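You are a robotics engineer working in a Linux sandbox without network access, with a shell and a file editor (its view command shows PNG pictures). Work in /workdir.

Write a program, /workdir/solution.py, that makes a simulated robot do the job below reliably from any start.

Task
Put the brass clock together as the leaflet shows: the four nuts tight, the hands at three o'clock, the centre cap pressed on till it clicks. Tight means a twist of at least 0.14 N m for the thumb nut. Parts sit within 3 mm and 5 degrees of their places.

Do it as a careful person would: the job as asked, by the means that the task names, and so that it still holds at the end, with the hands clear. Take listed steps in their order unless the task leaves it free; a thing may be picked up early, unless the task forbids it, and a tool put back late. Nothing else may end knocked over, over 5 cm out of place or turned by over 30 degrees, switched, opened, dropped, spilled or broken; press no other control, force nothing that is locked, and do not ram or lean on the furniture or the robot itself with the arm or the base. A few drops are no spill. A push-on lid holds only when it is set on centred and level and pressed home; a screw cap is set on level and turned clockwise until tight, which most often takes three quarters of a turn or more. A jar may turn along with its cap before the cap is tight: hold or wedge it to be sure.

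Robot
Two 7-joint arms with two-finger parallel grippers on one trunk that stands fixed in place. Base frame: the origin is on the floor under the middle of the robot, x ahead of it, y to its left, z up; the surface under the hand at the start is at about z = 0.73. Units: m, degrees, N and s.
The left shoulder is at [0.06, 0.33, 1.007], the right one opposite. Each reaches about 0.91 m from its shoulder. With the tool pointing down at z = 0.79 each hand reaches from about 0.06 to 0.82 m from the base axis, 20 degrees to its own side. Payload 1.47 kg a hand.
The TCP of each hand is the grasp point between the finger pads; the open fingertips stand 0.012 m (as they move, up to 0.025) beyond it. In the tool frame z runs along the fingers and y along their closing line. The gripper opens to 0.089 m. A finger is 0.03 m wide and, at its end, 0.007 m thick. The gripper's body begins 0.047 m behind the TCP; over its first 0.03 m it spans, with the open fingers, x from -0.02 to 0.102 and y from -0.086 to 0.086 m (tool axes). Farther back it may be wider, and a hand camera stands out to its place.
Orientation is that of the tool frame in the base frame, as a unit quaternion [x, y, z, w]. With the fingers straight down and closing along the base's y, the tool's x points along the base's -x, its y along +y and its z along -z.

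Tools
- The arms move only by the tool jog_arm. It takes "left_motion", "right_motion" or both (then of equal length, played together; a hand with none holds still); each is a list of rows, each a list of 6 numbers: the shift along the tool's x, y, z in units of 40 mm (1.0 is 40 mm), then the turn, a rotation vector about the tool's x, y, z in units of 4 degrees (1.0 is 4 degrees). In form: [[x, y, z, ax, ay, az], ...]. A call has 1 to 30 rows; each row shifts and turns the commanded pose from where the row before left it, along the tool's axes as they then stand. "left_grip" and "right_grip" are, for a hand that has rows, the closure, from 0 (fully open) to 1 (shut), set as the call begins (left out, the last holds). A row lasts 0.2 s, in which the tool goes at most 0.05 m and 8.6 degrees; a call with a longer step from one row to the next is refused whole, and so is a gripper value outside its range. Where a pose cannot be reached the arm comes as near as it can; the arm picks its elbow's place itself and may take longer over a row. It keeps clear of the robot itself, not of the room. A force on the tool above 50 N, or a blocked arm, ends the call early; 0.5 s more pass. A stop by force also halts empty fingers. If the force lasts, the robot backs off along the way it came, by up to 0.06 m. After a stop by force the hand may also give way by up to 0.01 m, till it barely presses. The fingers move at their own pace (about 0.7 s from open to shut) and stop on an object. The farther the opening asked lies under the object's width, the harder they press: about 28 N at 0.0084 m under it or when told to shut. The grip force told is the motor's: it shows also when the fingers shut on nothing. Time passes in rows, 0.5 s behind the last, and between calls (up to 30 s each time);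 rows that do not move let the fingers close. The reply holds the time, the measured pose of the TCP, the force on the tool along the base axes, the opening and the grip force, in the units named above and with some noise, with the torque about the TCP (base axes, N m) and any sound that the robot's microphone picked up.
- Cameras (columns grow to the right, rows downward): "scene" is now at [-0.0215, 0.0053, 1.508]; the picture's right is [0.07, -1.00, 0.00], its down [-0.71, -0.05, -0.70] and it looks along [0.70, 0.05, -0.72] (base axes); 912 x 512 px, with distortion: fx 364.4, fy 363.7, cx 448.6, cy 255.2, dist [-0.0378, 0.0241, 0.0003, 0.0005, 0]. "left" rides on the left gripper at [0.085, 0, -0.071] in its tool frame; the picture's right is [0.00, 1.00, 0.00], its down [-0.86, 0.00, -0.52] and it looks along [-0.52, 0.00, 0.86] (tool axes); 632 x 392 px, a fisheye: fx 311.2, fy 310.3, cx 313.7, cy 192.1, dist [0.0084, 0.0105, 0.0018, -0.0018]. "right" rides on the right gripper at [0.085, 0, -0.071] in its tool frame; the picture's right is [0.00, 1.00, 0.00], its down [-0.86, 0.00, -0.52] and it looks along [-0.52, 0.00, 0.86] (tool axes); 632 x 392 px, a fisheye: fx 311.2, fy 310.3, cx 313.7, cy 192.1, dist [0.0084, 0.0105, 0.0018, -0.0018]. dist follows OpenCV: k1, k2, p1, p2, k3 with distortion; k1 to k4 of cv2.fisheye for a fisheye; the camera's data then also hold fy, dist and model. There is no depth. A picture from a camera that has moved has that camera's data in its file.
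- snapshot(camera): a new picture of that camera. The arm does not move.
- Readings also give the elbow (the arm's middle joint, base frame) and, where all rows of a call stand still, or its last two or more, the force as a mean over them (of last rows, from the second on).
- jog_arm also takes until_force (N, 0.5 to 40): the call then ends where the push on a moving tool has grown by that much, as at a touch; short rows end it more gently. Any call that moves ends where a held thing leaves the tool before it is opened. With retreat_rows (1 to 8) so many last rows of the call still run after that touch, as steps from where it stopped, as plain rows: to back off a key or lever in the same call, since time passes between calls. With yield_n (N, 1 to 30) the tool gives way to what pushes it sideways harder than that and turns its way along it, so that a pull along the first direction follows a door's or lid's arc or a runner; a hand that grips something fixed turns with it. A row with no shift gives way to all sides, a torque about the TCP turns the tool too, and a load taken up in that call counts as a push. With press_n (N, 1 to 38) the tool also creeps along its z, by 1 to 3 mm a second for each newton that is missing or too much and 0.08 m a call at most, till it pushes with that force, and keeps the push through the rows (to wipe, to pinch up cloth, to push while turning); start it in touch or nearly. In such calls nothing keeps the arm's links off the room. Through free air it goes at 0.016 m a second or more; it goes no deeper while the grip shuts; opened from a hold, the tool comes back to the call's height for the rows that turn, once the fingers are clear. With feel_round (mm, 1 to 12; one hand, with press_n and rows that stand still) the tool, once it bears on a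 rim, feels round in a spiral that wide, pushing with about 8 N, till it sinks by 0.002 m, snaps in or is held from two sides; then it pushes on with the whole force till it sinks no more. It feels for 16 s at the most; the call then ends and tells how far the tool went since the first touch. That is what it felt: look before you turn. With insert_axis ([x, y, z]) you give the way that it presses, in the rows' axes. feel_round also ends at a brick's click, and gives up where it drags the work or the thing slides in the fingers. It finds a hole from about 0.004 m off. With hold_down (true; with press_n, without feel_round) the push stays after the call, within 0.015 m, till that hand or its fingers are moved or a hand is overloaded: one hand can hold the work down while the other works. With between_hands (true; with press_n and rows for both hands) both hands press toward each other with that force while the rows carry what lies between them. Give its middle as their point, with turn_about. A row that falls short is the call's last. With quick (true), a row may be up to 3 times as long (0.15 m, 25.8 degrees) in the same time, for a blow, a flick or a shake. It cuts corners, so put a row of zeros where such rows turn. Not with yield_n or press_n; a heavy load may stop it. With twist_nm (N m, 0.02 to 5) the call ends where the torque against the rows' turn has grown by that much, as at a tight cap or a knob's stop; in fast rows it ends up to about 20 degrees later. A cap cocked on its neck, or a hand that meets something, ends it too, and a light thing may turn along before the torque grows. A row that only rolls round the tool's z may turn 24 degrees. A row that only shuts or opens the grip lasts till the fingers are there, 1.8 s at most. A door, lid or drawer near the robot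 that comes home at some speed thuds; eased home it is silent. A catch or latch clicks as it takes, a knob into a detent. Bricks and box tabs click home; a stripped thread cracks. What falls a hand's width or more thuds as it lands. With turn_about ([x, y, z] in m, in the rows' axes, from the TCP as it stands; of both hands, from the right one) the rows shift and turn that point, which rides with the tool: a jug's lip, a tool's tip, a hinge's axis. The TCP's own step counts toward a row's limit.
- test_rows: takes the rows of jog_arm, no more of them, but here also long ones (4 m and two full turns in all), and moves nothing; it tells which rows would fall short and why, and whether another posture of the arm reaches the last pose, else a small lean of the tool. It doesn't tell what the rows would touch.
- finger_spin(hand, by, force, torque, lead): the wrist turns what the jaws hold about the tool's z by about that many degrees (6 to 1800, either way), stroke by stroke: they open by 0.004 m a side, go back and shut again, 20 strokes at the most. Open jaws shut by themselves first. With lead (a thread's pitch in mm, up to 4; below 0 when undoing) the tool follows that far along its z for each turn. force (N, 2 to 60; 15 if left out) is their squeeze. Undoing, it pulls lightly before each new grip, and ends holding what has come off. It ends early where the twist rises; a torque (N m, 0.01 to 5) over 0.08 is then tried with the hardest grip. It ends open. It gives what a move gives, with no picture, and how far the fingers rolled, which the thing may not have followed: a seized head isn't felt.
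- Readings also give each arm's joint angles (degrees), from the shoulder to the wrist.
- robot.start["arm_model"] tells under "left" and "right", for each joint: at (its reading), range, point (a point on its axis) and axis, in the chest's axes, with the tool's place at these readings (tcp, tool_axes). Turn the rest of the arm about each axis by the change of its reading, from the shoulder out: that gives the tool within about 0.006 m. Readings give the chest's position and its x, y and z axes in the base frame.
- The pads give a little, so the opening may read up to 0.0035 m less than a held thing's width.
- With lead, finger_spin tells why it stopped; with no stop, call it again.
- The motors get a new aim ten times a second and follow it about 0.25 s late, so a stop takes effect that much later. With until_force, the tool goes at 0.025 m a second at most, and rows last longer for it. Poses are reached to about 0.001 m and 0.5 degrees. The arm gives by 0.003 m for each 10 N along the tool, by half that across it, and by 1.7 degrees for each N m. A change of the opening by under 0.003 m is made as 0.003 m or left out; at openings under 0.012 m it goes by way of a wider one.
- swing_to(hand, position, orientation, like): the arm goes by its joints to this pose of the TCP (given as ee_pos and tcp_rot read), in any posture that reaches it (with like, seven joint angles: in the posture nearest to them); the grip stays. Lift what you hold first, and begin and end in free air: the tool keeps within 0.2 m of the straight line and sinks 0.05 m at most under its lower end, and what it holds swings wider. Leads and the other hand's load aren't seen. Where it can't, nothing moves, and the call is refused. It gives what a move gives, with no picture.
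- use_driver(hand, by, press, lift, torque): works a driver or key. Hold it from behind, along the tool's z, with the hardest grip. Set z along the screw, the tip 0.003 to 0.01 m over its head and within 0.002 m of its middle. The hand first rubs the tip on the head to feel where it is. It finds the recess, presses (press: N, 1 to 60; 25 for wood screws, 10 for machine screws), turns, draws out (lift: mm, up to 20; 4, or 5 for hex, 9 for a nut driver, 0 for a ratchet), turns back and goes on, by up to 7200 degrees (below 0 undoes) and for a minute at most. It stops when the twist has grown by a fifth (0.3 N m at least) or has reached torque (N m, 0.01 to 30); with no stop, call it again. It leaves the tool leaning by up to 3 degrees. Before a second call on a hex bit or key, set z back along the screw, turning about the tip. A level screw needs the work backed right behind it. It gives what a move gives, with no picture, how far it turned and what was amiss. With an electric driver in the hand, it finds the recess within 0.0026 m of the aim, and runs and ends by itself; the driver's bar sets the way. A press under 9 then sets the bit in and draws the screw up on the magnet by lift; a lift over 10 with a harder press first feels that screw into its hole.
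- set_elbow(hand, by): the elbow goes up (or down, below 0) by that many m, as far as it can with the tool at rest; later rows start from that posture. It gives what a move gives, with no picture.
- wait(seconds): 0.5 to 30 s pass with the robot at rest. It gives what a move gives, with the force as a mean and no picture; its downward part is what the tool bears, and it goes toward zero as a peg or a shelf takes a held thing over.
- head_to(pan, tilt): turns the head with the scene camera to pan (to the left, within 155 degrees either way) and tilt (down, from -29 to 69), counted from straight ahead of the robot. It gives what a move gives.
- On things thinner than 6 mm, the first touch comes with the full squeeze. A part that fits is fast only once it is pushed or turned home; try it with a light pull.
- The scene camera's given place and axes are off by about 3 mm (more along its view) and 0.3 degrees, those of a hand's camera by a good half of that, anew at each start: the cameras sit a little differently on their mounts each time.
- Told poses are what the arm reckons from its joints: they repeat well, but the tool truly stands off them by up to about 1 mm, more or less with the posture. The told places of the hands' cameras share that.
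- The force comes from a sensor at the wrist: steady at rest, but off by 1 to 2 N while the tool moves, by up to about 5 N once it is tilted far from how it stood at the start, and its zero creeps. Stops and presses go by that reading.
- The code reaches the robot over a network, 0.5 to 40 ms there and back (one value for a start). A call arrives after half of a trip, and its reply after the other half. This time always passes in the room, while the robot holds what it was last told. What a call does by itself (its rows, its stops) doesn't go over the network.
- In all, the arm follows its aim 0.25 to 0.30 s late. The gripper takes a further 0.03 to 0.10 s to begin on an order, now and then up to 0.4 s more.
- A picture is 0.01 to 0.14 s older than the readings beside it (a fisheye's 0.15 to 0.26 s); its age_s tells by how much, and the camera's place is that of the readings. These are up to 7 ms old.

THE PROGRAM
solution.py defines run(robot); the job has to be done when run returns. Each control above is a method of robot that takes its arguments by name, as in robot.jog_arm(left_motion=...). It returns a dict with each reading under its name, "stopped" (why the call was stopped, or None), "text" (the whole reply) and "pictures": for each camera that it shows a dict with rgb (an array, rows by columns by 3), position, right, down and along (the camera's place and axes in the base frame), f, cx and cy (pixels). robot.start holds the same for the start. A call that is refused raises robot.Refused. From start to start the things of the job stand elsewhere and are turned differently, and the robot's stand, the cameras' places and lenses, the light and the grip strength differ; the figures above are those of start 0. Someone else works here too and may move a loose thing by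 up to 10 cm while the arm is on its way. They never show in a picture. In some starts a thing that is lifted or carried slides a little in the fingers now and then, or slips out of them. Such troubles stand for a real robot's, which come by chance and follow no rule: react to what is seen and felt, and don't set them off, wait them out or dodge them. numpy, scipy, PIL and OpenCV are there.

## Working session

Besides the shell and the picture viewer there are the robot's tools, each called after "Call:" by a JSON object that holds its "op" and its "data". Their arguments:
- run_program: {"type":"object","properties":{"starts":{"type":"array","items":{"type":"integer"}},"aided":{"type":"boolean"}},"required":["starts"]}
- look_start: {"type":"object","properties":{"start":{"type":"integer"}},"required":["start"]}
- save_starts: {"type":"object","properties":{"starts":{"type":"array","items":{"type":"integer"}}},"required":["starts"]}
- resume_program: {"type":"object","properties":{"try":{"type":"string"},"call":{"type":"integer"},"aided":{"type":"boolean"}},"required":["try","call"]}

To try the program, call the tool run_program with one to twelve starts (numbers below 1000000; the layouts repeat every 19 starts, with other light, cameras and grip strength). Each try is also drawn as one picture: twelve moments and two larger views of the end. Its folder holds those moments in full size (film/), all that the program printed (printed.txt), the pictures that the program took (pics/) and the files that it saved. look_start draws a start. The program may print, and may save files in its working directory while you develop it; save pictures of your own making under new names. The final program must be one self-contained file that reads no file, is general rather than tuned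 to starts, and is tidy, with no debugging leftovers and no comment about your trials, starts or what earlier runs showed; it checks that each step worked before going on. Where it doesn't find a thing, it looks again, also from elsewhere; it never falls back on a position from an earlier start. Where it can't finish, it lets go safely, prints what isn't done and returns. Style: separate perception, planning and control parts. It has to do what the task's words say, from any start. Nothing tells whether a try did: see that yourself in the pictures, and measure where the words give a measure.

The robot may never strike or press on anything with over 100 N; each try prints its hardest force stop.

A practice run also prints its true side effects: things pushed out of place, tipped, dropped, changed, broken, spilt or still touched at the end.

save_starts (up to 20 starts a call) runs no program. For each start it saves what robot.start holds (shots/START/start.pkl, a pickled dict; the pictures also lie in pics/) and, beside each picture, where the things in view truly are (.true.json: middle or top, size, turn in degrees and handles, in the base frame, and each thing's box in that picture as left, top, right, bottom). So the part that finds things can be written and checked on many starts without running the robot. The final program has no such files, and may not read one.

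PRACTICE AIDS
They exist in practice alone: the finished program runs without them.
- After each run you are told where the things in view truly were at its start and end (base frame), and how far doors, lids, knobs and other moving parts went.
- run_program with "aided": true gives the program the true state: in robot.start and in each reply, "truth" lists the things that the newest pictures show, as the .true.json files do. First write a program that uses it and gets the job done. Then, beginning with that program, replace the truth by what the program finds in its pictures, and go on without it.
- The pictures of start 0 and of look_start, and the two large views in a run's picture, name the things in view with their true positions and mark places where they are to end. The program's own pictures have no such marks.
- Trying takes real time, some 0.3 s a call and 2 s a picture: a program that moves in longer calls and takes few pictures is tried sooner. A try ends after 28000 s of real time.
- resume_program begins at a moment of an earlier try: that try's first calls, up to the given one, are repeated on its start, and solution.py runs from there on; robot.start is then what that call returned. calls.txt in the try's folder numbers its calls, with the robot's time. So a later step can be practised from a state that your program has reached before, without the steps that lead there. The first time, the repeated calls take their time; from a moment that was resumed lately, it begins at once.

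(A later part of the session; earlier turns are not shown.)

```bash
cd /workdir; ls dev dev/src runs; wc -l dev/src/*.py dev/*.py; cat dev/build.py dev/devaid.py dev/lib.py
```

```text
dev:
base.py
build.py
cal9.pkl
cal9b.pkl
devaid.py
e1.py
e2.py
e3.py
e4.py
e5.py
e6.py
fp9.pkl
geo.py
kin.py
leaf.py
lib.py
meas.py
src
v.py

dev/src:
a_geometry.py
b_shapes.py
c_kit.py
d_perception.py
e_planning.py
f_control.py
g_job.py

runs:
002_start3
003_start9
004_start3
005_start3
006_start0
007_start9
  133 dev/src/a_geometry.py
  157 dev/src/b_shapes.py
  194 dev/src/c_kit.py
  322 dev/src/d_perception.py
  173 dev/src/e_planning.py
  116 dev/src/f_control.py
  273 dev/src/g_job.py
   54 dev/base.py
   15 dev/build.py
   55 dev/devaid.py
   11 dev/e1.py
   28 dev/e2.py
   35 dev/e3.py
   17 dev/e4.py
   22 dev/e5.py
   15 dev/e6.py
   61 dev/geo.py
   44 dev/kin.py
   25 dev/leaf.py
   70 dev/lib.py
   29 dev/meas.py
   18 dev/v.py
 1867 total
"""python dev/build.py [final] [until=STEP] [from=RUN:STEP] [off=dict] [extra=file]"""
import sys, glob, base64, zlib, pickle, re
A=dict(a.split('=',1) if '=' in a else (a,1) for a in sys.argv[1:])
src=''.join(open(f).read() for f in sorted(glob.glob('/workdir/dev/src/*.py')))
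if 'final' in A:
    src=''.join(l for l in src.splitlines(True) if not l.rstrip().endswith('#dev'))
else:
    state=''
    if 'from' in A:
        run,step=A['from'].split(':'); d=glob.glob('/workdir/runs/%03d_*'%int(run))[0]
        raw=open(d+'/state_%s.pkl'%step.replace(' ','_'),'rb').read(); state=base64.b64encode(zlib.compress(raw)).decode()
        print('resume: try',d.split('/')[-1],'call',pickle.loads(raw)['dev']['calls'])
    src+='\n\n'+open('/workdir/dev/devaid.py').read()+'DEV_UNTIL = %r\nDEV_OFFSETS = %s\nDEV_STATE = %r\n'%(A.get('until'),A.get('off','{}'),state)
    if 'extra' in A: src+=open(A['extra']).read()
open('/workdir/solution.py','w').write(src); compile(src,'solution.py','exec')
# ---- development aids (not in the final program) ----
import pickle, base64, time as _time
np.set_printoptions(suppress=True, linewidth=200, precision=2)
DEV = {"calls": 0, "done": [], "views": 0, "t": 0.0}
class DevStop(Exception): pass
class DevRobot:
    def __init__(self, robot):
        self._r = robot; self.start = robot.start; self.Refused = robot.Refused
    def __getattr__(self, name):
        def call(**kw):
            DEV["calls"] += 1
            r = getattr(self._r, name)(**kw)
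            DEV["t"] = r.get("time_s", DEV["t"])
            if r.get("truth"): DEV["truth"] = r["truth"]
            log = open("log.txt", "a"); log.write("%d %s %s\n   %s\n" % (DEV["calls"], name, {k: (len(v) if k.endswith("motion") else v) for k, v in kw.items()}, r["text"].replace("\n", " | ")[:900])); log.close()
            for word in ("click", "thud", "crack"):
                if word in r["text"]: note("  SOUND", [l for l in r["text"].split("\n") if word in l][0][:120])
            return r
        return call
def _fmt(a):
    if isinstance(a, Fit): return "%s s%.2f n%d" % (_fmt(a.pose), a.support, a.count)
    if isinstance(a, np.ndarray) and a.shape == (4, 4): return "(%.2f %.2f %.2f yaw %.2f%s)" % (*a[:3, 3], yaw_of(a), " tilt %.1f" % tilt_of(a) if tilt_of(a) > 0.05 else "")
    if isinstance(a, np.ndarray): return "[" + " ".join("%.2f" % x for x in a.ravel()) + "]"
    if isinstance(a, float): return "%.2f" % a
    return str(a)
def note(*a):
    with open("notes.txt", "a") as f: f.write("c%d v%d " % (DEV["calls"], DEV["views"] - 1) + " ".join(_fmt(x) for x in a) + "\n")
def _things(maker):
    return {t.name: (getattr(t.carrier, "name", None) or getattr(t.carrier, "side", None), t.place) for t in maker.bench.things}
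def dev_view(arm, picture, view):
    meta = {k: v for k, v in picture.items() if k != "rgb"}
    maker = DEV["maker"]
    pickle.dump({"meta": meta, "call": DEV["calls"], "side": arm.side, "tool": view.tool, "mount": arm.mount, "fix": view.fix, "opening": view.opening,
                 "things": _things(maker), "poses": {t.name: t.pose for t in maker.bench.things}, "truth": DEV.get("truth"), "png": cv2.imencode(".png", picture["rgb"])[1]}, open("v%03d.pkl" % DEV["views"], "wb"))
    DEV["views"] += 1
def dev_skip(maker, name): return name in DEV["done"]
def dev_done(maker, name):
    DEV["done"].append(name)
    note("== done", name, "t=%.0f" % DEV["t"])
    state = {"dev": {k: DEV[k] for k in ("calls", "done", "views")}, "things": _things(maker), "table": maker.bench.table.maps if maker.bench.table else None,
             "maker": {k: v for k, v in vars(maker).items() if k not in ("robot", "bench", "arms")},
             "arms": {s: {k: v for k, v in vars(a).items() if k not in ("robot", "reply")} for s, a in maker.arms.items()}}
    pickle.dump(state, open("state_%s.pkl" % name.replace(" ", "_"), "wb"))
    if name == DEV_UNTIL: raise DevStop
def dev_restore(maker):
    DEV["maker"] = maker
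    if not DEV_STATE: return
    import zlib
    state = pickle.loads(zlib.decompress(base64.b64decode(DEV_STATE)))
    DEV.update(state["dev"]); vars(maker).update(state["maker"])
    named = {t.name: t for t in maker.bench.things}; named.update(maker.arms); named[None] = None
    for n, (c, p) in state["things"].items(): named[n].carrier, named[n].place = named[c], p
    if state["table"]: maker.bench.table = TableTop.__new__(TableTop); maker.bench.table.maps = state["table"]
    for s, v in state["arms"].items(): vars(maker.arms[s]).update(v)
def dev_offset(part, tool): return shifted(tool, np.array(DEV_OFFSETS.get(part.name, [0, 0, 0]), float))
"""dev helper: loads the source modules into one namespace, plus drawing aids"""
import glob, pickle, json, sys
import numpy as np, cv2
np.set_printoptions(suppress=True,linewidth=200,precision=2,threshold=200)
for _f in sorted(glob.glob('/workdir/dev/src/*.py')):
    exec(compile(open(_f).read(),_f,'exec'),globals())
def pk(run,name): return pickle.load(open(glob.glob('/workdir/runs/%03d_*'%run)[0]+'/'+name+'.pkl','rb'))
def save(name,im): cv2.imwrite(name,im[:,:,::-1])
def gam(im,g=0.6): return (255*(im/255.)**g).astype(np.uint8)
def grid(ims,n):
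    h=max(i.shape[0] for i in ims); w=max(i.shape[1] for i in ims)
    W=np.zeros((h*((len(ims)+n-1)//n),w*n,3),np.uint8)
    for i,im in enumerate(ims):
        if im.ndim==2: im=np.dstack([im]*3)
        W[(i//n)*h:(i//n)*h+im.shape[0],(i%n)*w:(i%n)*w+im.shape[1]]=im
    return W
def zoom(v,P,half=50,k=4,pts=(),g=0.75,label=None):
    """crop of view v around world point P with overlays [(uv,colour)]"""
    u=np.round(v.project(np.array(P,float))).astype(int)
    im=cv2.copyMakeBorder(v.rgb,400,400,400,400,cv2.BORDER_CONSTANT)[u[1]+400-half:u[1]+400+half,u[0]+400-half:u[0]+400+half]
    im=gam(cv2.resize(im,None,fx=k,fy=k,interpolation=cv2.INTER_CUBIC),g)
    for uv,col in pts:
        for q in (uv-u+half+0.5)*k-0.5: cv2.circle(im,(int(q[0]*16),int(q[1]*16)),16,col,-1,cv2.LINE_AA,4)
    if label: cv2.putText(im,label,(3,14),0,0.45,(255,255,255),1,cv2.LINE_AA)
    return im
def overlay(v,shape,T,half=50,k=4,others=(),P=None,label=None):
    e=visible_edges(v,shape,T,others); m=match_edges(v,e,1.5); good=m.found&(np.abs(m.offset)<0.8); uv=v.project(e.points)
    return zoom(v,apply(T,shape.cloud.mean(0)) if P is None else P,half,k,[(uv[good],(0,255,0)),(uv[~good],(255,0,0))],label=label)
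def top(v,T,z,half,res=0.15):
    a=np.arange(half,-half,-res); A,B=np.meshgrid(a,a,indexing='ij')
    uv=v.project(apply(T,np.stack([A,B,np.full_like(A,z)],-1))).astype(np.float32)
    return cv2.remap(v.rgb,uv[...,0],uv[...,1],cv2.INTER_CUBIC)
CAL9=frame(turn(np.degrees([0.00118664,0.00325112,-0.00099745])),[-0.509,-0.410,0.312])
def v3(name,fix=None):
    d=pk(3,name); c=d['pic']; s=d['read']
    h=min(('left','right'),key=lambda h:np.linalg.norm(np.array(c['position'])-s[h+'_ee_pos']))
    return mkview(c,(CAL9 if h=='left' else np.eye(4)) if fix is None else fix)
def mkview(c,fix=np.eye(4)): return View(c,told_pose(c)@inverse(MOUNT0),MOUNT0,fix,89.)
MOUNT0=frame(turn([0,-31.15,0])@np.array([[0,-1.,0],[1,0,0],[0,0,1]]),[85,0,-70.5])
def pstr(T): return '(%.2f %.2f %.2f yaw %.2f tilt %.2f)'%(*T[:3,3],yaw_of(T),tilt_of(T))
def tune(make,p0,groups,sig=0.35,free=(3,3,0.3,0,0,0),psig=1.5,reaches=(3,2,1.5,1.5)):
    """fits shape parameters; groups=[(views,pose,others)], each view may shift by sig mm"""
    from scipy.spatial import cKDTree
    names=list(p0); x=np.array([p0[k] for k in names],float); x0=x.copy()
    obs=[(g,v,(G[2] if len(G)>2 else ())) for g,G in enumerate(groups) for v in G[0]]
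    n=len(x); N=n+6*len(groups)+3*len(obs); y=np.zeros(N); y[:n]=x
    S=np.r_[np.full(n,psig),np.tile(np.maximum(free,1e-3),len(groups)),np.full(3*len(obs),max(sig,1e-3))]
    def pose(y,i):
        g=obs[i][0]; T=groups[g][1]; o=n+6*len(groups)+3*i
        return shifted(nudged(T,y[n+6*g:n+6*g+6],T),y[o:o+3])
    for reach in reaches:
        sh=make(**dict(zip(names,y[:n]))); alts=[make(**dict(zip(names,y[:n]+0.15*e))) for e in np.eye(n)]
        H=np.diag(1/S**2); b=-(y-np.r_[x0,np.zeros(N-n)])/S**2; sup=[]
        for i,(g,v,oth) in enumerate(obs):
            T=pose(y,i); e=visible_edges(v,sh,T,oth); m=match_edges(v,e,reach); w=edge_weights(m,reach)/0.7**2; J=np.zeros((len(w),N)); own=apply(inverse(T),e.points)
            if not len(w): continue
            for k,a in enumerate(alts):
                ea=a.edges(apply(inverse(T),v.eye)); d,j=cKDTree(ea.points).query(own); dv=ea.points[j]-own; dv-=ea.along[j]*np.sum(dv*ea.along[j],1)[:,None]
                J[:,k]=np.where(norm(dv)<0.4,np.sum((v.project(apply(T,own+dv))-m.pixels)*m.normal,1)/0.15,0)
            for k in list(range(n+6*g,n+6*g+6))+list(range(n+6*len(groups)+3*i,n+6*len(groups)+3*i+3)):
                y2=y.copy(); y2[k]+=0.01; J[:,k]=np.sum((v.project(apply(pose(y2,i),own))-m.pixels)*m.normal,1)/0.01
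            H+=J.T@(w[:,None]*J); b+=J.T@(w*m.offset); sup.append(np.mean(m.found&(abs(m.offset)<0.9)))
        y=y+np.linalg.solve(H,b)
    sd=np.sqrt(np.diag(np.linalg.inv(H)))
    print(' '.join('%s=%.2f(%.2f)'%(k,a,s) for k,a,s in zip(names,y,sd)),'| support %.2f'%np.mean(sup))
    return dict(zip(names,y[:n])),make(**dict(zip(names,y[:n]))),[pose(y,i) for i in range(len(obs))]
def note(*a): pass
def rv(run,i):
    d=pk(run,'v%03d'%i); pic=dict(d['meta']); pic['rgb']=cv2.imdecode(d['png'],1)
    v=View(pic,d['tool'],d['mount'],d['fix'],d['opening']); v.d=d; v.poses=d['poses']; return v
```

```bash
cd /workdir; cat dev/src/a_*.py dev/src/b_*.py
```

```text
"""Assembles the brass skeleton clock.

Lengths are in mm and angles in degrees, save where the robot is spoken to.
A pose is a 4 x 4 matrix.  The file has these parts: geometry, models of the
kit and the gripper, perception, planning, control, and the job itself.
"""
from dataclasses import dataclass

import cv2
import numpy as np
from scipy import fft
from scipy.optimize import least_squares
from scipy.spatial import cKDTree
from scipy.spatial.transform import Rotation


# =============================================================================
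# Geometry
# =============================================================================

UP = np.array([0.0, 0.0, 1.0])


def frame(axes, origin):
    pose = np.eye(4)
    pose[:3, :3], pose[:3, 3] = axes, origin
    return pose


def turn(vector):
    """The rotation matrix of a rotation vector in degrees."""
    return Rotation.from_rotvec(np.radians(vector)).as_matrix()


def turn_vector(axes):
    return np.degrees(Rotation.from_matrix(axes[:3, :3]).as_rotvec())


def upright(x, y, z, yaw=0.0):
    return frame(turn([0, 0, yaw]), [x, y, z])


def shifted(pose, by):
    return frame(pose[:3, :3], pose[:3, 3] + by)


def at_height(pose, z):
    return shifted(pose, UP * (z - pose[2, 3]))


def nudged(pose, step, about):
    """The pose after a shift and turn (six numbers) in the frame `about`."""
    return about @ frame(turn(step[3:]), step[:3]) @ inverse(about) @ pose


def inverse(pose):
    return frame(pose[:3, :3].T, -pose[:3, :3].T @ pose[:3, 3])


def apply(pose, points):
    return np.asarray(points, float) @ pose[:3, :3].T + pose[:3, 3]


def yaw_of(pose):
    return float(np.degrees(np.arctan2(pose[1, 0] - pose[0, 1], pose[0, 0] + pose[1, 1])))


def tilt_of(pose):
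    return float(np.degrees(np.arccos(np.clip(pose[2, 2], -1, 1))))


def heading(angle):
    return np.array([np.cos(np.radians(angle)), np.sin(np.radians(angle)), 0.0])


def bearing(vector):
    return float(np.degrees(np.arctan2(vector[1], vector[0])))


def wrap(angle):
    return (angle + 180.0) % 360.0 - 180.0


def norm(vectors):
    return np.linalg.norm(vectors, axis=-1)


def gap(a, b):
    """The level distance between two poses."""
    return float(norm(a[:2, 3] - b[:2, 3]))


# Flat figures, as functions that give the signed distance from their outline.

def disc(x, y, radius):
    return lambda p: np.hypot(p[..., 0] - x, p[..., 1] - y) - radius


def ring(inner, outer):
    return lambda p: np.abs(np.hypot(p[..., 0], p[..., 1]) - (inner + outer) / 2) - (outer - inner) / 2


def oblong(x, y, half_x, half_y, corner=0.0):
    def distance(p):
        q = np.abs(p[..., :2] - [x, y]) - [half_x - corner, half_y - corner]
        return norm(np.maximum(q, 0)) + np.minimum(q.max(-1), 0) - corner
    return distance


def bar(start, end, width):
    start, span = np.array(start, float), np.subtract(end, start)

    def distance(p):
        q = p[..., :2] - start
        return norm(q - np.clip(q @ span / (span @ span), 0, 1)[..., None] * span) - width / 2
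    return distance


def kite(x, back, front, half_width):
    def distance(p):
        return np.max([(side * (p[..., 0] - x) * half_width + (np.abs(p[..., 1]) - half_width) * length)
                       / np.hypot(length, half_width) for side, length in ((-1, back), (1, front))], axis=0)
    return distance


def union(*figures):
    return lambda p: np.min([figure(p) for figure in figures], axis=0)


def cut(figure, *holes):
    return lambda p: np.maximum(figure(p), -union(*holes)(p))


# =============================================================================
# Shapes: solids whose edges are looked for in pictures and kept clear of
# =============================================================================

STEP, GOLD_LINE, DARK_LINE = 0, 1, -1


@dataclass
class Edges:
    """Points on a shape's edges, the edges' directions, and their kinds."""
    points: np.ndarray
    along: np.ndarray
    kind: np.ndarray

    @staticmethod
    def of(points, along, kind=STEP):
        return Edges(points, np.broadcast_to(along, points.shape), np.full(len(points), kind))

    @staticmethod
    def joined(pieces):
        pieces = list(pieces) + [Edges.of(np.zeros((0, 3)), UP)]
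        return Edges(*(np.concatenate([getattr(piece, name) for piece in pieces])
                       for name in ("points", "along", "kind")))

    def only(self, keep):
        return Edges(self.points[keep], self.along[keep], self.kind[keep])

    def placed(self, pose):
        return Edges(apply(pose, self.points), self.along @ pose[:3, :3].T, self.kind)


def circle(x, y, z, radius):
    """Points on a level circle, and the outward directions there."""
    count = int(np.clip(4 * radius, 14, 72))
    angles = np.arange(count) * 2 * np.pi / count
    outward = np.c_[np.cos(angles), np.sin(angles), np.zeros(count)]
    return [x, y, z] + radius * outward, outward


def sight_line(points, eye, low, high):
    """Where the lines from the points to the eye enter and leave a layer, and which cross it."""
    span = eye - points
    rise = np.where(np.abs(span[:, 2]) < 1e-6, 1e-6, span[:, 2])
    shares = np.sort(np.clip(np.c_[low - points[:, 2], high - points[:, 2]] / rise[:, None], 0, 1))
    enter, leave = (points + shares[:, [i]] * span for i in (0, 1))
    return enter, leave, np.abs(leave[:, 2] - enter[:, 2]) > 0.3


class Drawing:
    """Lines on a face that looks up."""

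    def __init__(self, lines):
        self.lines, self.cloud = lines, np.zeros((0, 3))

    def edges(self, eye):
        return self.lines.only(self.lines.points[:, 2] < eye[2])

    def hides(self, points, eye, margin):
        return np.zeros(len(points), bool)


def round_mark(radius, z, x=0.0, y=0.0, kind=STEP):
    points, outward = circle(x, y, z, radius)
    return Drawing(Edges.of(points, np.cross(UP, outward), kind))


def stroke(start, end, count):
    span = np.subtract(end, start)
    return Edges.of(start + (np.arange(count)[:, None] + 0.5) / count * span, span / norm(span), DARK_LINE)


class Prism:
    """An upright solid.  `show` names its edges that pictures show well."""

    def __init__(self, rim, outward, low, high, show):
        self.rim, self.outward, self.low, self.high, self.show = rim, outward, low, high, show

    def edges(self, eye):
        facing = np.sum((eye - self.rim) * self.outward, axis=1) > 0
        pieces = []
        for name, z, open_to_eye in (("top", self.high, eye[2] > self.high), ("foot", self.low, eye[2] < self.low)):
            line = Edges.of(self.rim + z * UP, np.cross(UP, self.outward))
            if name in self.show:
                pieces.append(line.only(facing | open_to_eye))
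            elif "outline" in self.show:
                pieces.append(line.only(facing != open_to_eye))
        return Edges.joined(pieces)


class Rod(Prism):
    def __init__(self, radius, low, high, x=0.0, y=0.0, show="top sides"):
        super().__init__(*circle(x, y, 0.0, radius), low, high, show)
        self.radius, self.centre = radius, np.array([x, y, 0.0])
        wall = self.rim[::2] if radius > 3.5 else self.rim[::4]
        lid = [self.centre + (wall - self.centre) * share for share in np.arange(0, 1, 4 / radius)]
        self.cloud = np.concatenate([wall + z * UP for z in np.linspace(low, high, int((high - low) / 5) + 2)]
                                    + [layer + high * UP for layer in lid])

    def edges(self, eye):
        pieces = [super().edges(eye)]
        away = norm((eye - self.centre)[:2])
        if "sides" in self.show and away > 3 * self.radius:
            heights = np.arange(self.low + 1.5, self.high - 1.0, 2.0)[:, None] * UP
            for side in (-1, 1):
                outward = heading(bearing(eye - self.centre) + side * np.degrees(np.arccos(self.radius / away)))
                pieces.append(Edges.of(self.centre + self.radius * outward + heights, -side * UP))
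        return Edges.joined(pieces)

    def hides(self, points, eye, margin):
        enter, leave, crosses = sight_line(points, eye, self.low, self.high)
        start, span = (enter - self.centre)[:, :2], (leave - enter)[:, :2]
        share = np.clip(-np.sum(start * span, 1) / np.maximum(np.sum(span * span, 1), 1e-9), 0, 1)
        return crosses & (norm(start + share[:, None] * span) < self.radius + margin)


class Slab(Prism):
    """A flat figure with a thickness; `size` bounds the figure."""

    def __init__(self, figure, size, low, high, show="outline", spacing=3.0):
        self.figure = figure
        ticks = np.arange(-size, size, 0.25)
        inside = figure(np.stack(np.meshgrid(ticks, ticks), -1)) < 0
        chains = cv2.findContours(inside.astype(np.uint8), cv2.RETR_LIST, cv2.CHAIN_APPROX_NONE)[0]
        rim = np.concatenate([ticks[chain[::int(np.clip(len(chain) / 12, 1, spacing / 0.28)), 0]] for chain in chains])
        for _ in range(2):
            slope = np.stack([figure(rim + step) - figure(rim - step) for step in 0.4 * np.eye(2)], 1) / 0.8
            outward = slope / np.maximum(norm(slope), 1e-6)[:, None]
            rim = rim - figure(rim)[:, None] * outward
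        smooth = norm(slope) > 0.97
        super().__init__(np.pad(rim[smooth], ((0, 0), (0, 1))), np.pad(outward[smooth], ((0, 0), (0, 1))), low, high, show)
        face = np.stack(np.meshgrid(ticks[::20], ticks[::20], [0.0]), -1).reshape(-1, 3)
        self.cloud = np.concatenate([self.rim + low * UP, self.rim + high * UP, face[figure(face) < 0] + high * UP])

    def hides(self, points, eye, margin):
        enter, leave, crosses = sight_line(points, eye, self.low, self.high)
        hidden = np.zeros(len(points), bool)
        if crosses.any():
            probes = enter[crosses] + np.linspace(0, 1, 5)[:, None, None] * (leave - enter)[crosses]
            hidden[crosses] = self.figure(probes).min(0) < margin
        return hidden


class Shape:
    def __init__(self, *solids):
        self.solids = solids
        self.cloud = np.concatenate([solid.cloud for solid in solids])
        self.radius, self.top = norm(self.cloud[:, :2]).max(), self.cloud[:, 2].max()

    def edges(self, eye):
        """The edges that an eye sees; both are in the shape's own frame."""
        edges = Edges.joined(solid.edges(eye) for solid in self.solids)
        return edges.only(~self.hides(edges.points, eye, -0.2))

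    def hides(self, points, eye, margin):
        return np.any([solid.hides(points, eye, margin) for solid in self.solids], axis=0)
```

```bash
cd /workdir; cat dev/src/c_*.py
```

```text
# =============================================================================
# The kit.  The clock's frame: on the back plate's face at the centre pin,
# x toward twelve o'clock.  A part's frame: under its middle.
# =============================================================================

TABLE_Z = 730.0
TRAY_HEIGHT, BACK_HEIGHT, STAND_HEIGHT = 14.0, 16.0, 18.0

BARREL_PIN, MEDIUM_PIN, ESCAPE_PIN, ANCHOR_PIN = (-30.9, 17.55), (12.4, -29.9), (33.6, -9.6), (42.9, 22.0)
WHEEL_PINS = (BARREL_PIN, MEDIUM_PIN, ESCAPE_PIN, ANCHOR_PIN)
STUDS = ((62.0, 58.0), (62.0, -58.0), (-62.0, 58.0), (-62.0, -58.0))
DIAL_FEET = ((44.6, 4.0), (-15.2, 41.6), (-15.2, -41.4))
PIN_TIP, STUD_TIP, CENTRE_SHOULDER, CENTRE_TIP = 48.0, 56.0, 82.0, 90.0

BACK_PLATE = Shape(
    Slab(union(oblong(0, 0, 75, 70, 10), disc(72.5, 0, 17)), 95, -6, 0, "top", 4.0),
    *(round_mark(radius, 0, *pin, kind=GOLD_LINE)
      for radius, pin in ((29.7, BARREL_PIN), (26.7, (0, 0)), (23.8, MEDIUM_PIN), (17.2, ESCAPE_PIN))),
    Rod(2.5, 0, CENTRE_SHOULDER, show="sides"), Rod(1.5, CENTRE_SHOULDER, CENTRE_TIP, show=""),
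    *(Rod(1.75, 0, PIN_TIP, *pin, show="") for pin in WHEEL_PINS),
    *(Rod(2.7, 0, STUD_TIP, *stud, show="sides") for stud in STUDS))


def arbor(bore, *solids, bare_from):
    """A wheel on its steel tube."""
    return Shape(Rod(4.5, 0, bare_from, show=""), Rod(4.5, bare_from, 45), round_mark(bore, 45), *solids)


def numerals(z):
    """The dial's hour ticks and the strokes of its numerals."""
    letters = {"I": [(0, 0)], "V": [(-2, 0), (2, 0)], "X": [(-2, 2), (2, -2)]}
    lines = []
    for hour, word in enumerate("XII I II III IIII V VI VII VIII IX X XI".split()):
        widths = np.array([2.45 if letter == "I" else 4.5 for letter in word])
        middles = np.cumsum(widths) - widths / 2 - widths.sum() / 2
        strokes = [stroke([50.2, 0, z], [52.6, 0, z], 2)]
        strokes += [stroke([48.1, -middle - top, z], [38.6, -middle - foot, z], 4)
                    for letter, middle in zip(word, middles) for top, foot in letters[letter]]
        lines.append(Edges.joined(strokes).placed(upright(0, 0, 0, -30 * hour)))
    return Drawing(Edges.joined(lines))


def clock_hand(blade, length):
    return Shape(Rod(6.9, 0, 8, show="top foot"), round_mark(3.0, 8), Slab(blade, length + 3, 0.7, 2, spacing=1.5))


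BARREL = arbor(2.3, Rod(29.15, 4.6, 7.6, show="outline"), Rod(24, 7.6, 19.4, show="top"), bare_from=19.4)
LARGE_WHEEL = arbor(3.1, Slab(ring(21.3, 26.1), 30, 22, 25), Rod(7, 22, 25, show=""), bare_from=25)
MEDIUM_WHEEL = arbor(2.3, Slab(ring(18.35, 23.3), 30, 28.5, 31.4), Rod(7, 28.5, 31.4, show=""), bare_from=31.4)
ESCAPE_WHEEL = arbor(2.3, Slab(ring(11.4, 17.3), 22, 7, 10.4), Rod(6, 28, 33, show=""), bare_from=33)
ANCHOR = arbor(2.3, Slab(union(disc(0, 0, 6.5), disc(-12.1, 0, 5.8),
                               *(bar((3, 0), (11.1, 14.55 * side), 4.3) for side in (-1, 1)),
                               *(bar((11.1, 14.55 * side), (21.7, 19.5 * side), 4.3) for side in (-1, 1))),
                         30, 7, 11, spacing=1.5), bare_from=11)
HOUR_WHEEL = Shape(Rod(15.1, 2, 4.7, show="outline"), Rod(6, 0, 16), round_mark(3.1, 16))
PILLAR = Shape(Rod(8, 0, 3.5, show="outline"), Rod(5, 3.5, 42.5, show=""), Rod(7.1, 18, 28, show="sides"),
               Rod(8, 42.5, 46, show="top"), round_mark(3.1, 46))
NUT = Shape(Rod(6, 0, 2.4, show=""), Rod(10.35, 2.4, 12, show="top foot"), round_mark(3.0, 12))
HOUR_HAND = clock_hand(union(bar((0, 0), (25, 0), 2.5), kite(27.4, 5.4, 9.8, 4.85)), 38)
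MINUTE_HAND = clock_hand(bar((0, 0), (48.4, 0), 2.1), 50)
CAP = Shape(Rod(6.9, 0, 11, show="top foot sides"))

FRONT_PLATE = Shape(
    Slab(cut(union(ring(38.7, 49.9), disc(0, 0, 11.05), disc(76, 0, 11.9), bar((45, 0), (76, 0), 9.5),
                   *(union(disc(x, y, 10.9), bar((0, 0), (x, y), 11.05), bar((0, 0), (x / 2, y / 2), 11.9))
                     for x, y in STUDS),
                   *(disc(*pin, 8.6) for pin in WHEEL_PINS), disc(26, -24, 10)),
             disc(0, 0, 3.4), *(disc(*stud, 3.2) for stud in STUDS), *(disc(*pin, 2.65) for pin in WHEEL_PINS),
             *(disc(*foot, 2.2) for foot in DIAL_FEET)),
         95, 0.5, 4),
    Rod(6.3, 4, 8, -16, -15, show=""))
DIAL = Shape(Slab(ring(35, 54.5), 60, 16.8, 18), numerals(18), *(Rod(2.5, 0, 16.8, *foot, show="") for foot in DIAL_FEET))

WHEEL_TRAY = Shape(Slab(oblong(0, 0, 85, 125), 130, -TRAY_HEIGHT, 0, "top", 5.0))
FITTINGS_TRAY = Shape(Slab(oblong(0, 0, 55, 135), 140, -TRAY_HEIGHT, 0, "top", 5.0))
STAND = Shape(Slab(oblong(0, 0, 55, 60), 65, -STAND_HEIGHT, -8, "", 5.0))


@dataclass
class Grip:
    """Where the jaws may take a part, in its frame."""
    width: float
    height: float                 # of the middle of the band that is held
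    depth: float                  # of the fingers' lowest corner under that
    spots: tuple = tuple((0.0, 0.0, yaw) for yaw in range(-180, 180, 15))
    leans: tuple = (0, 6, 12, 18, 24, 30)
    deepening: float = 0.0        # more depth for each degree of lean


@dataclass(eq=False)
class Thing:
    """Something on the bench.  It rides on its carrier: a tray, the clock, an arm, or None for the table."""
    name: str
    shape: Shape
    carrier: object = None
    place: np.ndarray = None      # its pose in the carrier's frame
    keyed: bool = False           # whether its turn about the upright matters
    grip: Grip = None
    seat: np.ndarray = None       # its pose in the finished clock
    gates: tuple = ()             # heights over the seat at which it meets a pin's end or a hole

    @property
    def pose(self):
        return self.place if self.carrier is None else self.carrier.pose @ self.place

    def put(self, pose, carrier=None):
        self.carrier, self.place = carrier, pose if carrier is None else inverse(carrier.pose) @ pose


class Bench:
    """What is known of the things on the table."""

    def __init__(self):
        def loose(name, shape, height, **more):
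            return Thing(name, shape, None, upright(0, 0, TABLE_Z + height), **more)

        def wheel(name, shape, slot, pin, band, gates=(PIN_TIP,)):
            return Thing(name, shape, self.wheel_tray, upright(*slot, 0), False, Grip(9, *band), upright(*pin, 0), gates)

        def hand(name, shape, y, height, yaw):
            return Thing(name, shape, self.fittings_tray, upright(-6.5, y, 0), True,
                         Grip(14, 5, 3.2, ((0, 0, 0), (0, 0, 180))), upright(0, 0, height, yaw), on_centre(height))

        def on_centre(height):
            return CENTRE_TIP - height, CENTRE_SHOULDER - height

        self.wheel_tray = loose("wheel tray", WHEEL_TRAY, TRAY_HEIGHT, keyed=True)
        self.fittings_tray = loose("fittings tray", FITTINGS_TRAY, TRAY_HEIGHT, keyed=True)
        self.stand = loose("stand", STAND, STAND_HEIGHT, keyed=True)
        self.clock = loose("back plate", BACK_PLATE, BACK_HEIGHT, keyed=True, grip=Grip(5, 70, 12))
        self.anchor = Thing("anchor", ANCHOR, self.wheel_tray, upright(-48.5, 87, 0, -90), True, Grip(9, 35, 10),
                            upright(*ANCHOR_PIN, 0, bearing(np.subtract(ESCAPE_PIN, ANCHOR_PIN))), (PIN_TIP,))
        self.wheels = [self.anchor,
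                       wheel("escape wheel", ESCAPE_WHEEL, (-48.5, 0.3), ESCAPE_PIN, (40, 5)),
                       wheel("barrel", BARREL, (44, 90), BARREL_PIN, (34, 11)),
                       wheel("large wheel", LARGE_WHEEL, (44, -5), (0, 0), (36, 8.5), on_centre(0)),
                       wheel("medium wheel", MEDIUM_WHEEL, (44, -90), MEDIUM_PIN, (39.5, 6))]
        self.pillars = [Thing(f"pillar {i + 1}", PILLAR, self.fittings_tray, upright(28, 112.5 - 45 * i, 0), False,
                              Grip(16, 38, 14), upright(*stud, 0), (STUD_TIP,)) for i, stud in enumerate(STUDS)]
        spoke = bearing(STUDS[0])
        self.front = loose("front plate", FRONT_PLATE, STAND_HEIGHT, keyed=True,
                           grip=Grip(12, 2, 4.5, ((*16.8 * heading(spoke)[:2], spoke),), (25, 29, 33)),
                           seat=upright(0, 0, 46), gates=(*on_centre(46), STUD_TIP - 46, PIN_TIP - 46))
        self.nuts = [Thing(f"nut {i + 1}", NUT, self.fittings_tray, upright(-30, 112.5 - 45 * i, 0), False,
                           Grip(20.7, 8, 4), upright(*stud, 50), (STUD_TIP - 50,)) for i, stud in enumerate(STUDS)]
        rim = tuple((*43.2 * heading(at)[:2], at + side) for at in range(0, 360, 15) for side in (-90, 90))
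        self.dial = loose("dial", DIAL, 0, keyed=True, grip=Grip(22.5, 17.4, 4.5, rim, deepening=0.16),
                          seat=upright(0, 0, 46), gates=(4,))
        self.hour_wheel = Thing("hour wheel", HOUR_WHEEL, self.wheel_tray, upright(-48.5, -79.5, 0), False,
                                Grip(12, 11.5, 4.8), upright(0, 0, 50), on_centre(50))
        self.hands = [hand("hour hand", HOUR_HAND, -71, 66, -90), hand("minute hand", MINUTE_HAND, -112, 74, 0)]
        self.cap = loose("cap", CAP, 0, grip=Grip(14, 6.5, 4), seat=upright(0, 0, CENTRE_SHOULDER),
                         gates=on_centre(CENTRE_SHOULDER)[:1])
        self.parts = [*self.wheels, *self.pillars, self.front, *self.nuts, self.dial, self.hour_wheel,
                      *self.hands, self.cap]
        self.things = [self.wheel_tray, self.fittings_tray, self.clock, self.stand, *self.parts]
        self.table = None

    def riders(self, carrier):
        return [thing for thing in self.things if thing.carrier is carrier]

    def near(self, point, radius, but=()):
        """(shape, pose) of the things that come within the radius of the point, seen from above."""
        return [(thing.shape, thing.pose) for thing in self.things
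                if thing not in but and norm(thing.pose[:2, 3] - point[:2]) < radius + thing.shape.radius]


# -----------------------------------------------------------------------------
# The gripper, in the tool's frame
# -----------------------------------------------------------------------------

FULL_OPENING = 88.9
PAD_WIDTH = 30.0


def fingertip(opening):
    """How far the fingertips stand beyond the TCP."""
    return float(np.interp(opening, [0, 10, 16, 22, 31, 44.5, 65, 89], [24.5, 25.4, 25.4, 25.2, 24.9, 23.9, 20.3, 12.5]))


def gripper_boxes(opening):
    """Boxes, as rows of lowest and highest corner, that hold the gripper."""
    inner, tip = opening / 2, fingertip(opening)
    finger = [[[-15, inner, tip - 40], [15, inner + 7, tip]],
              [[-8, inner + 7, tip - 40], [8, inner + 13, tip - 9]],
              [[-14, inner + 3, tip - 54], [14, inner + 20, tip - 38]],
              [[-14, min(inner + 4, 22), -47], [14, inner + 20, tip - 54]],
              [[-8, inner + 20, tip - 62], [8, inner + 34, tip - 46]],
              [[-8, inner + 20, -78], [8, min(inner + 54, 87), tip - 55]]]
    mirrored = [[[x0, -y1, z0], [x1, -y0, z1]] for (x0, y0, z0), (x1, y1, z1) in finger]
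    body = [[[-22, -54, -75], [26, 54, -46]], [[-58, -54, -200], [36, 54, -72]], [[60, -25, -120], [103, 25, -56]]]
    return np.array(finger + mirrored + body, float)
```

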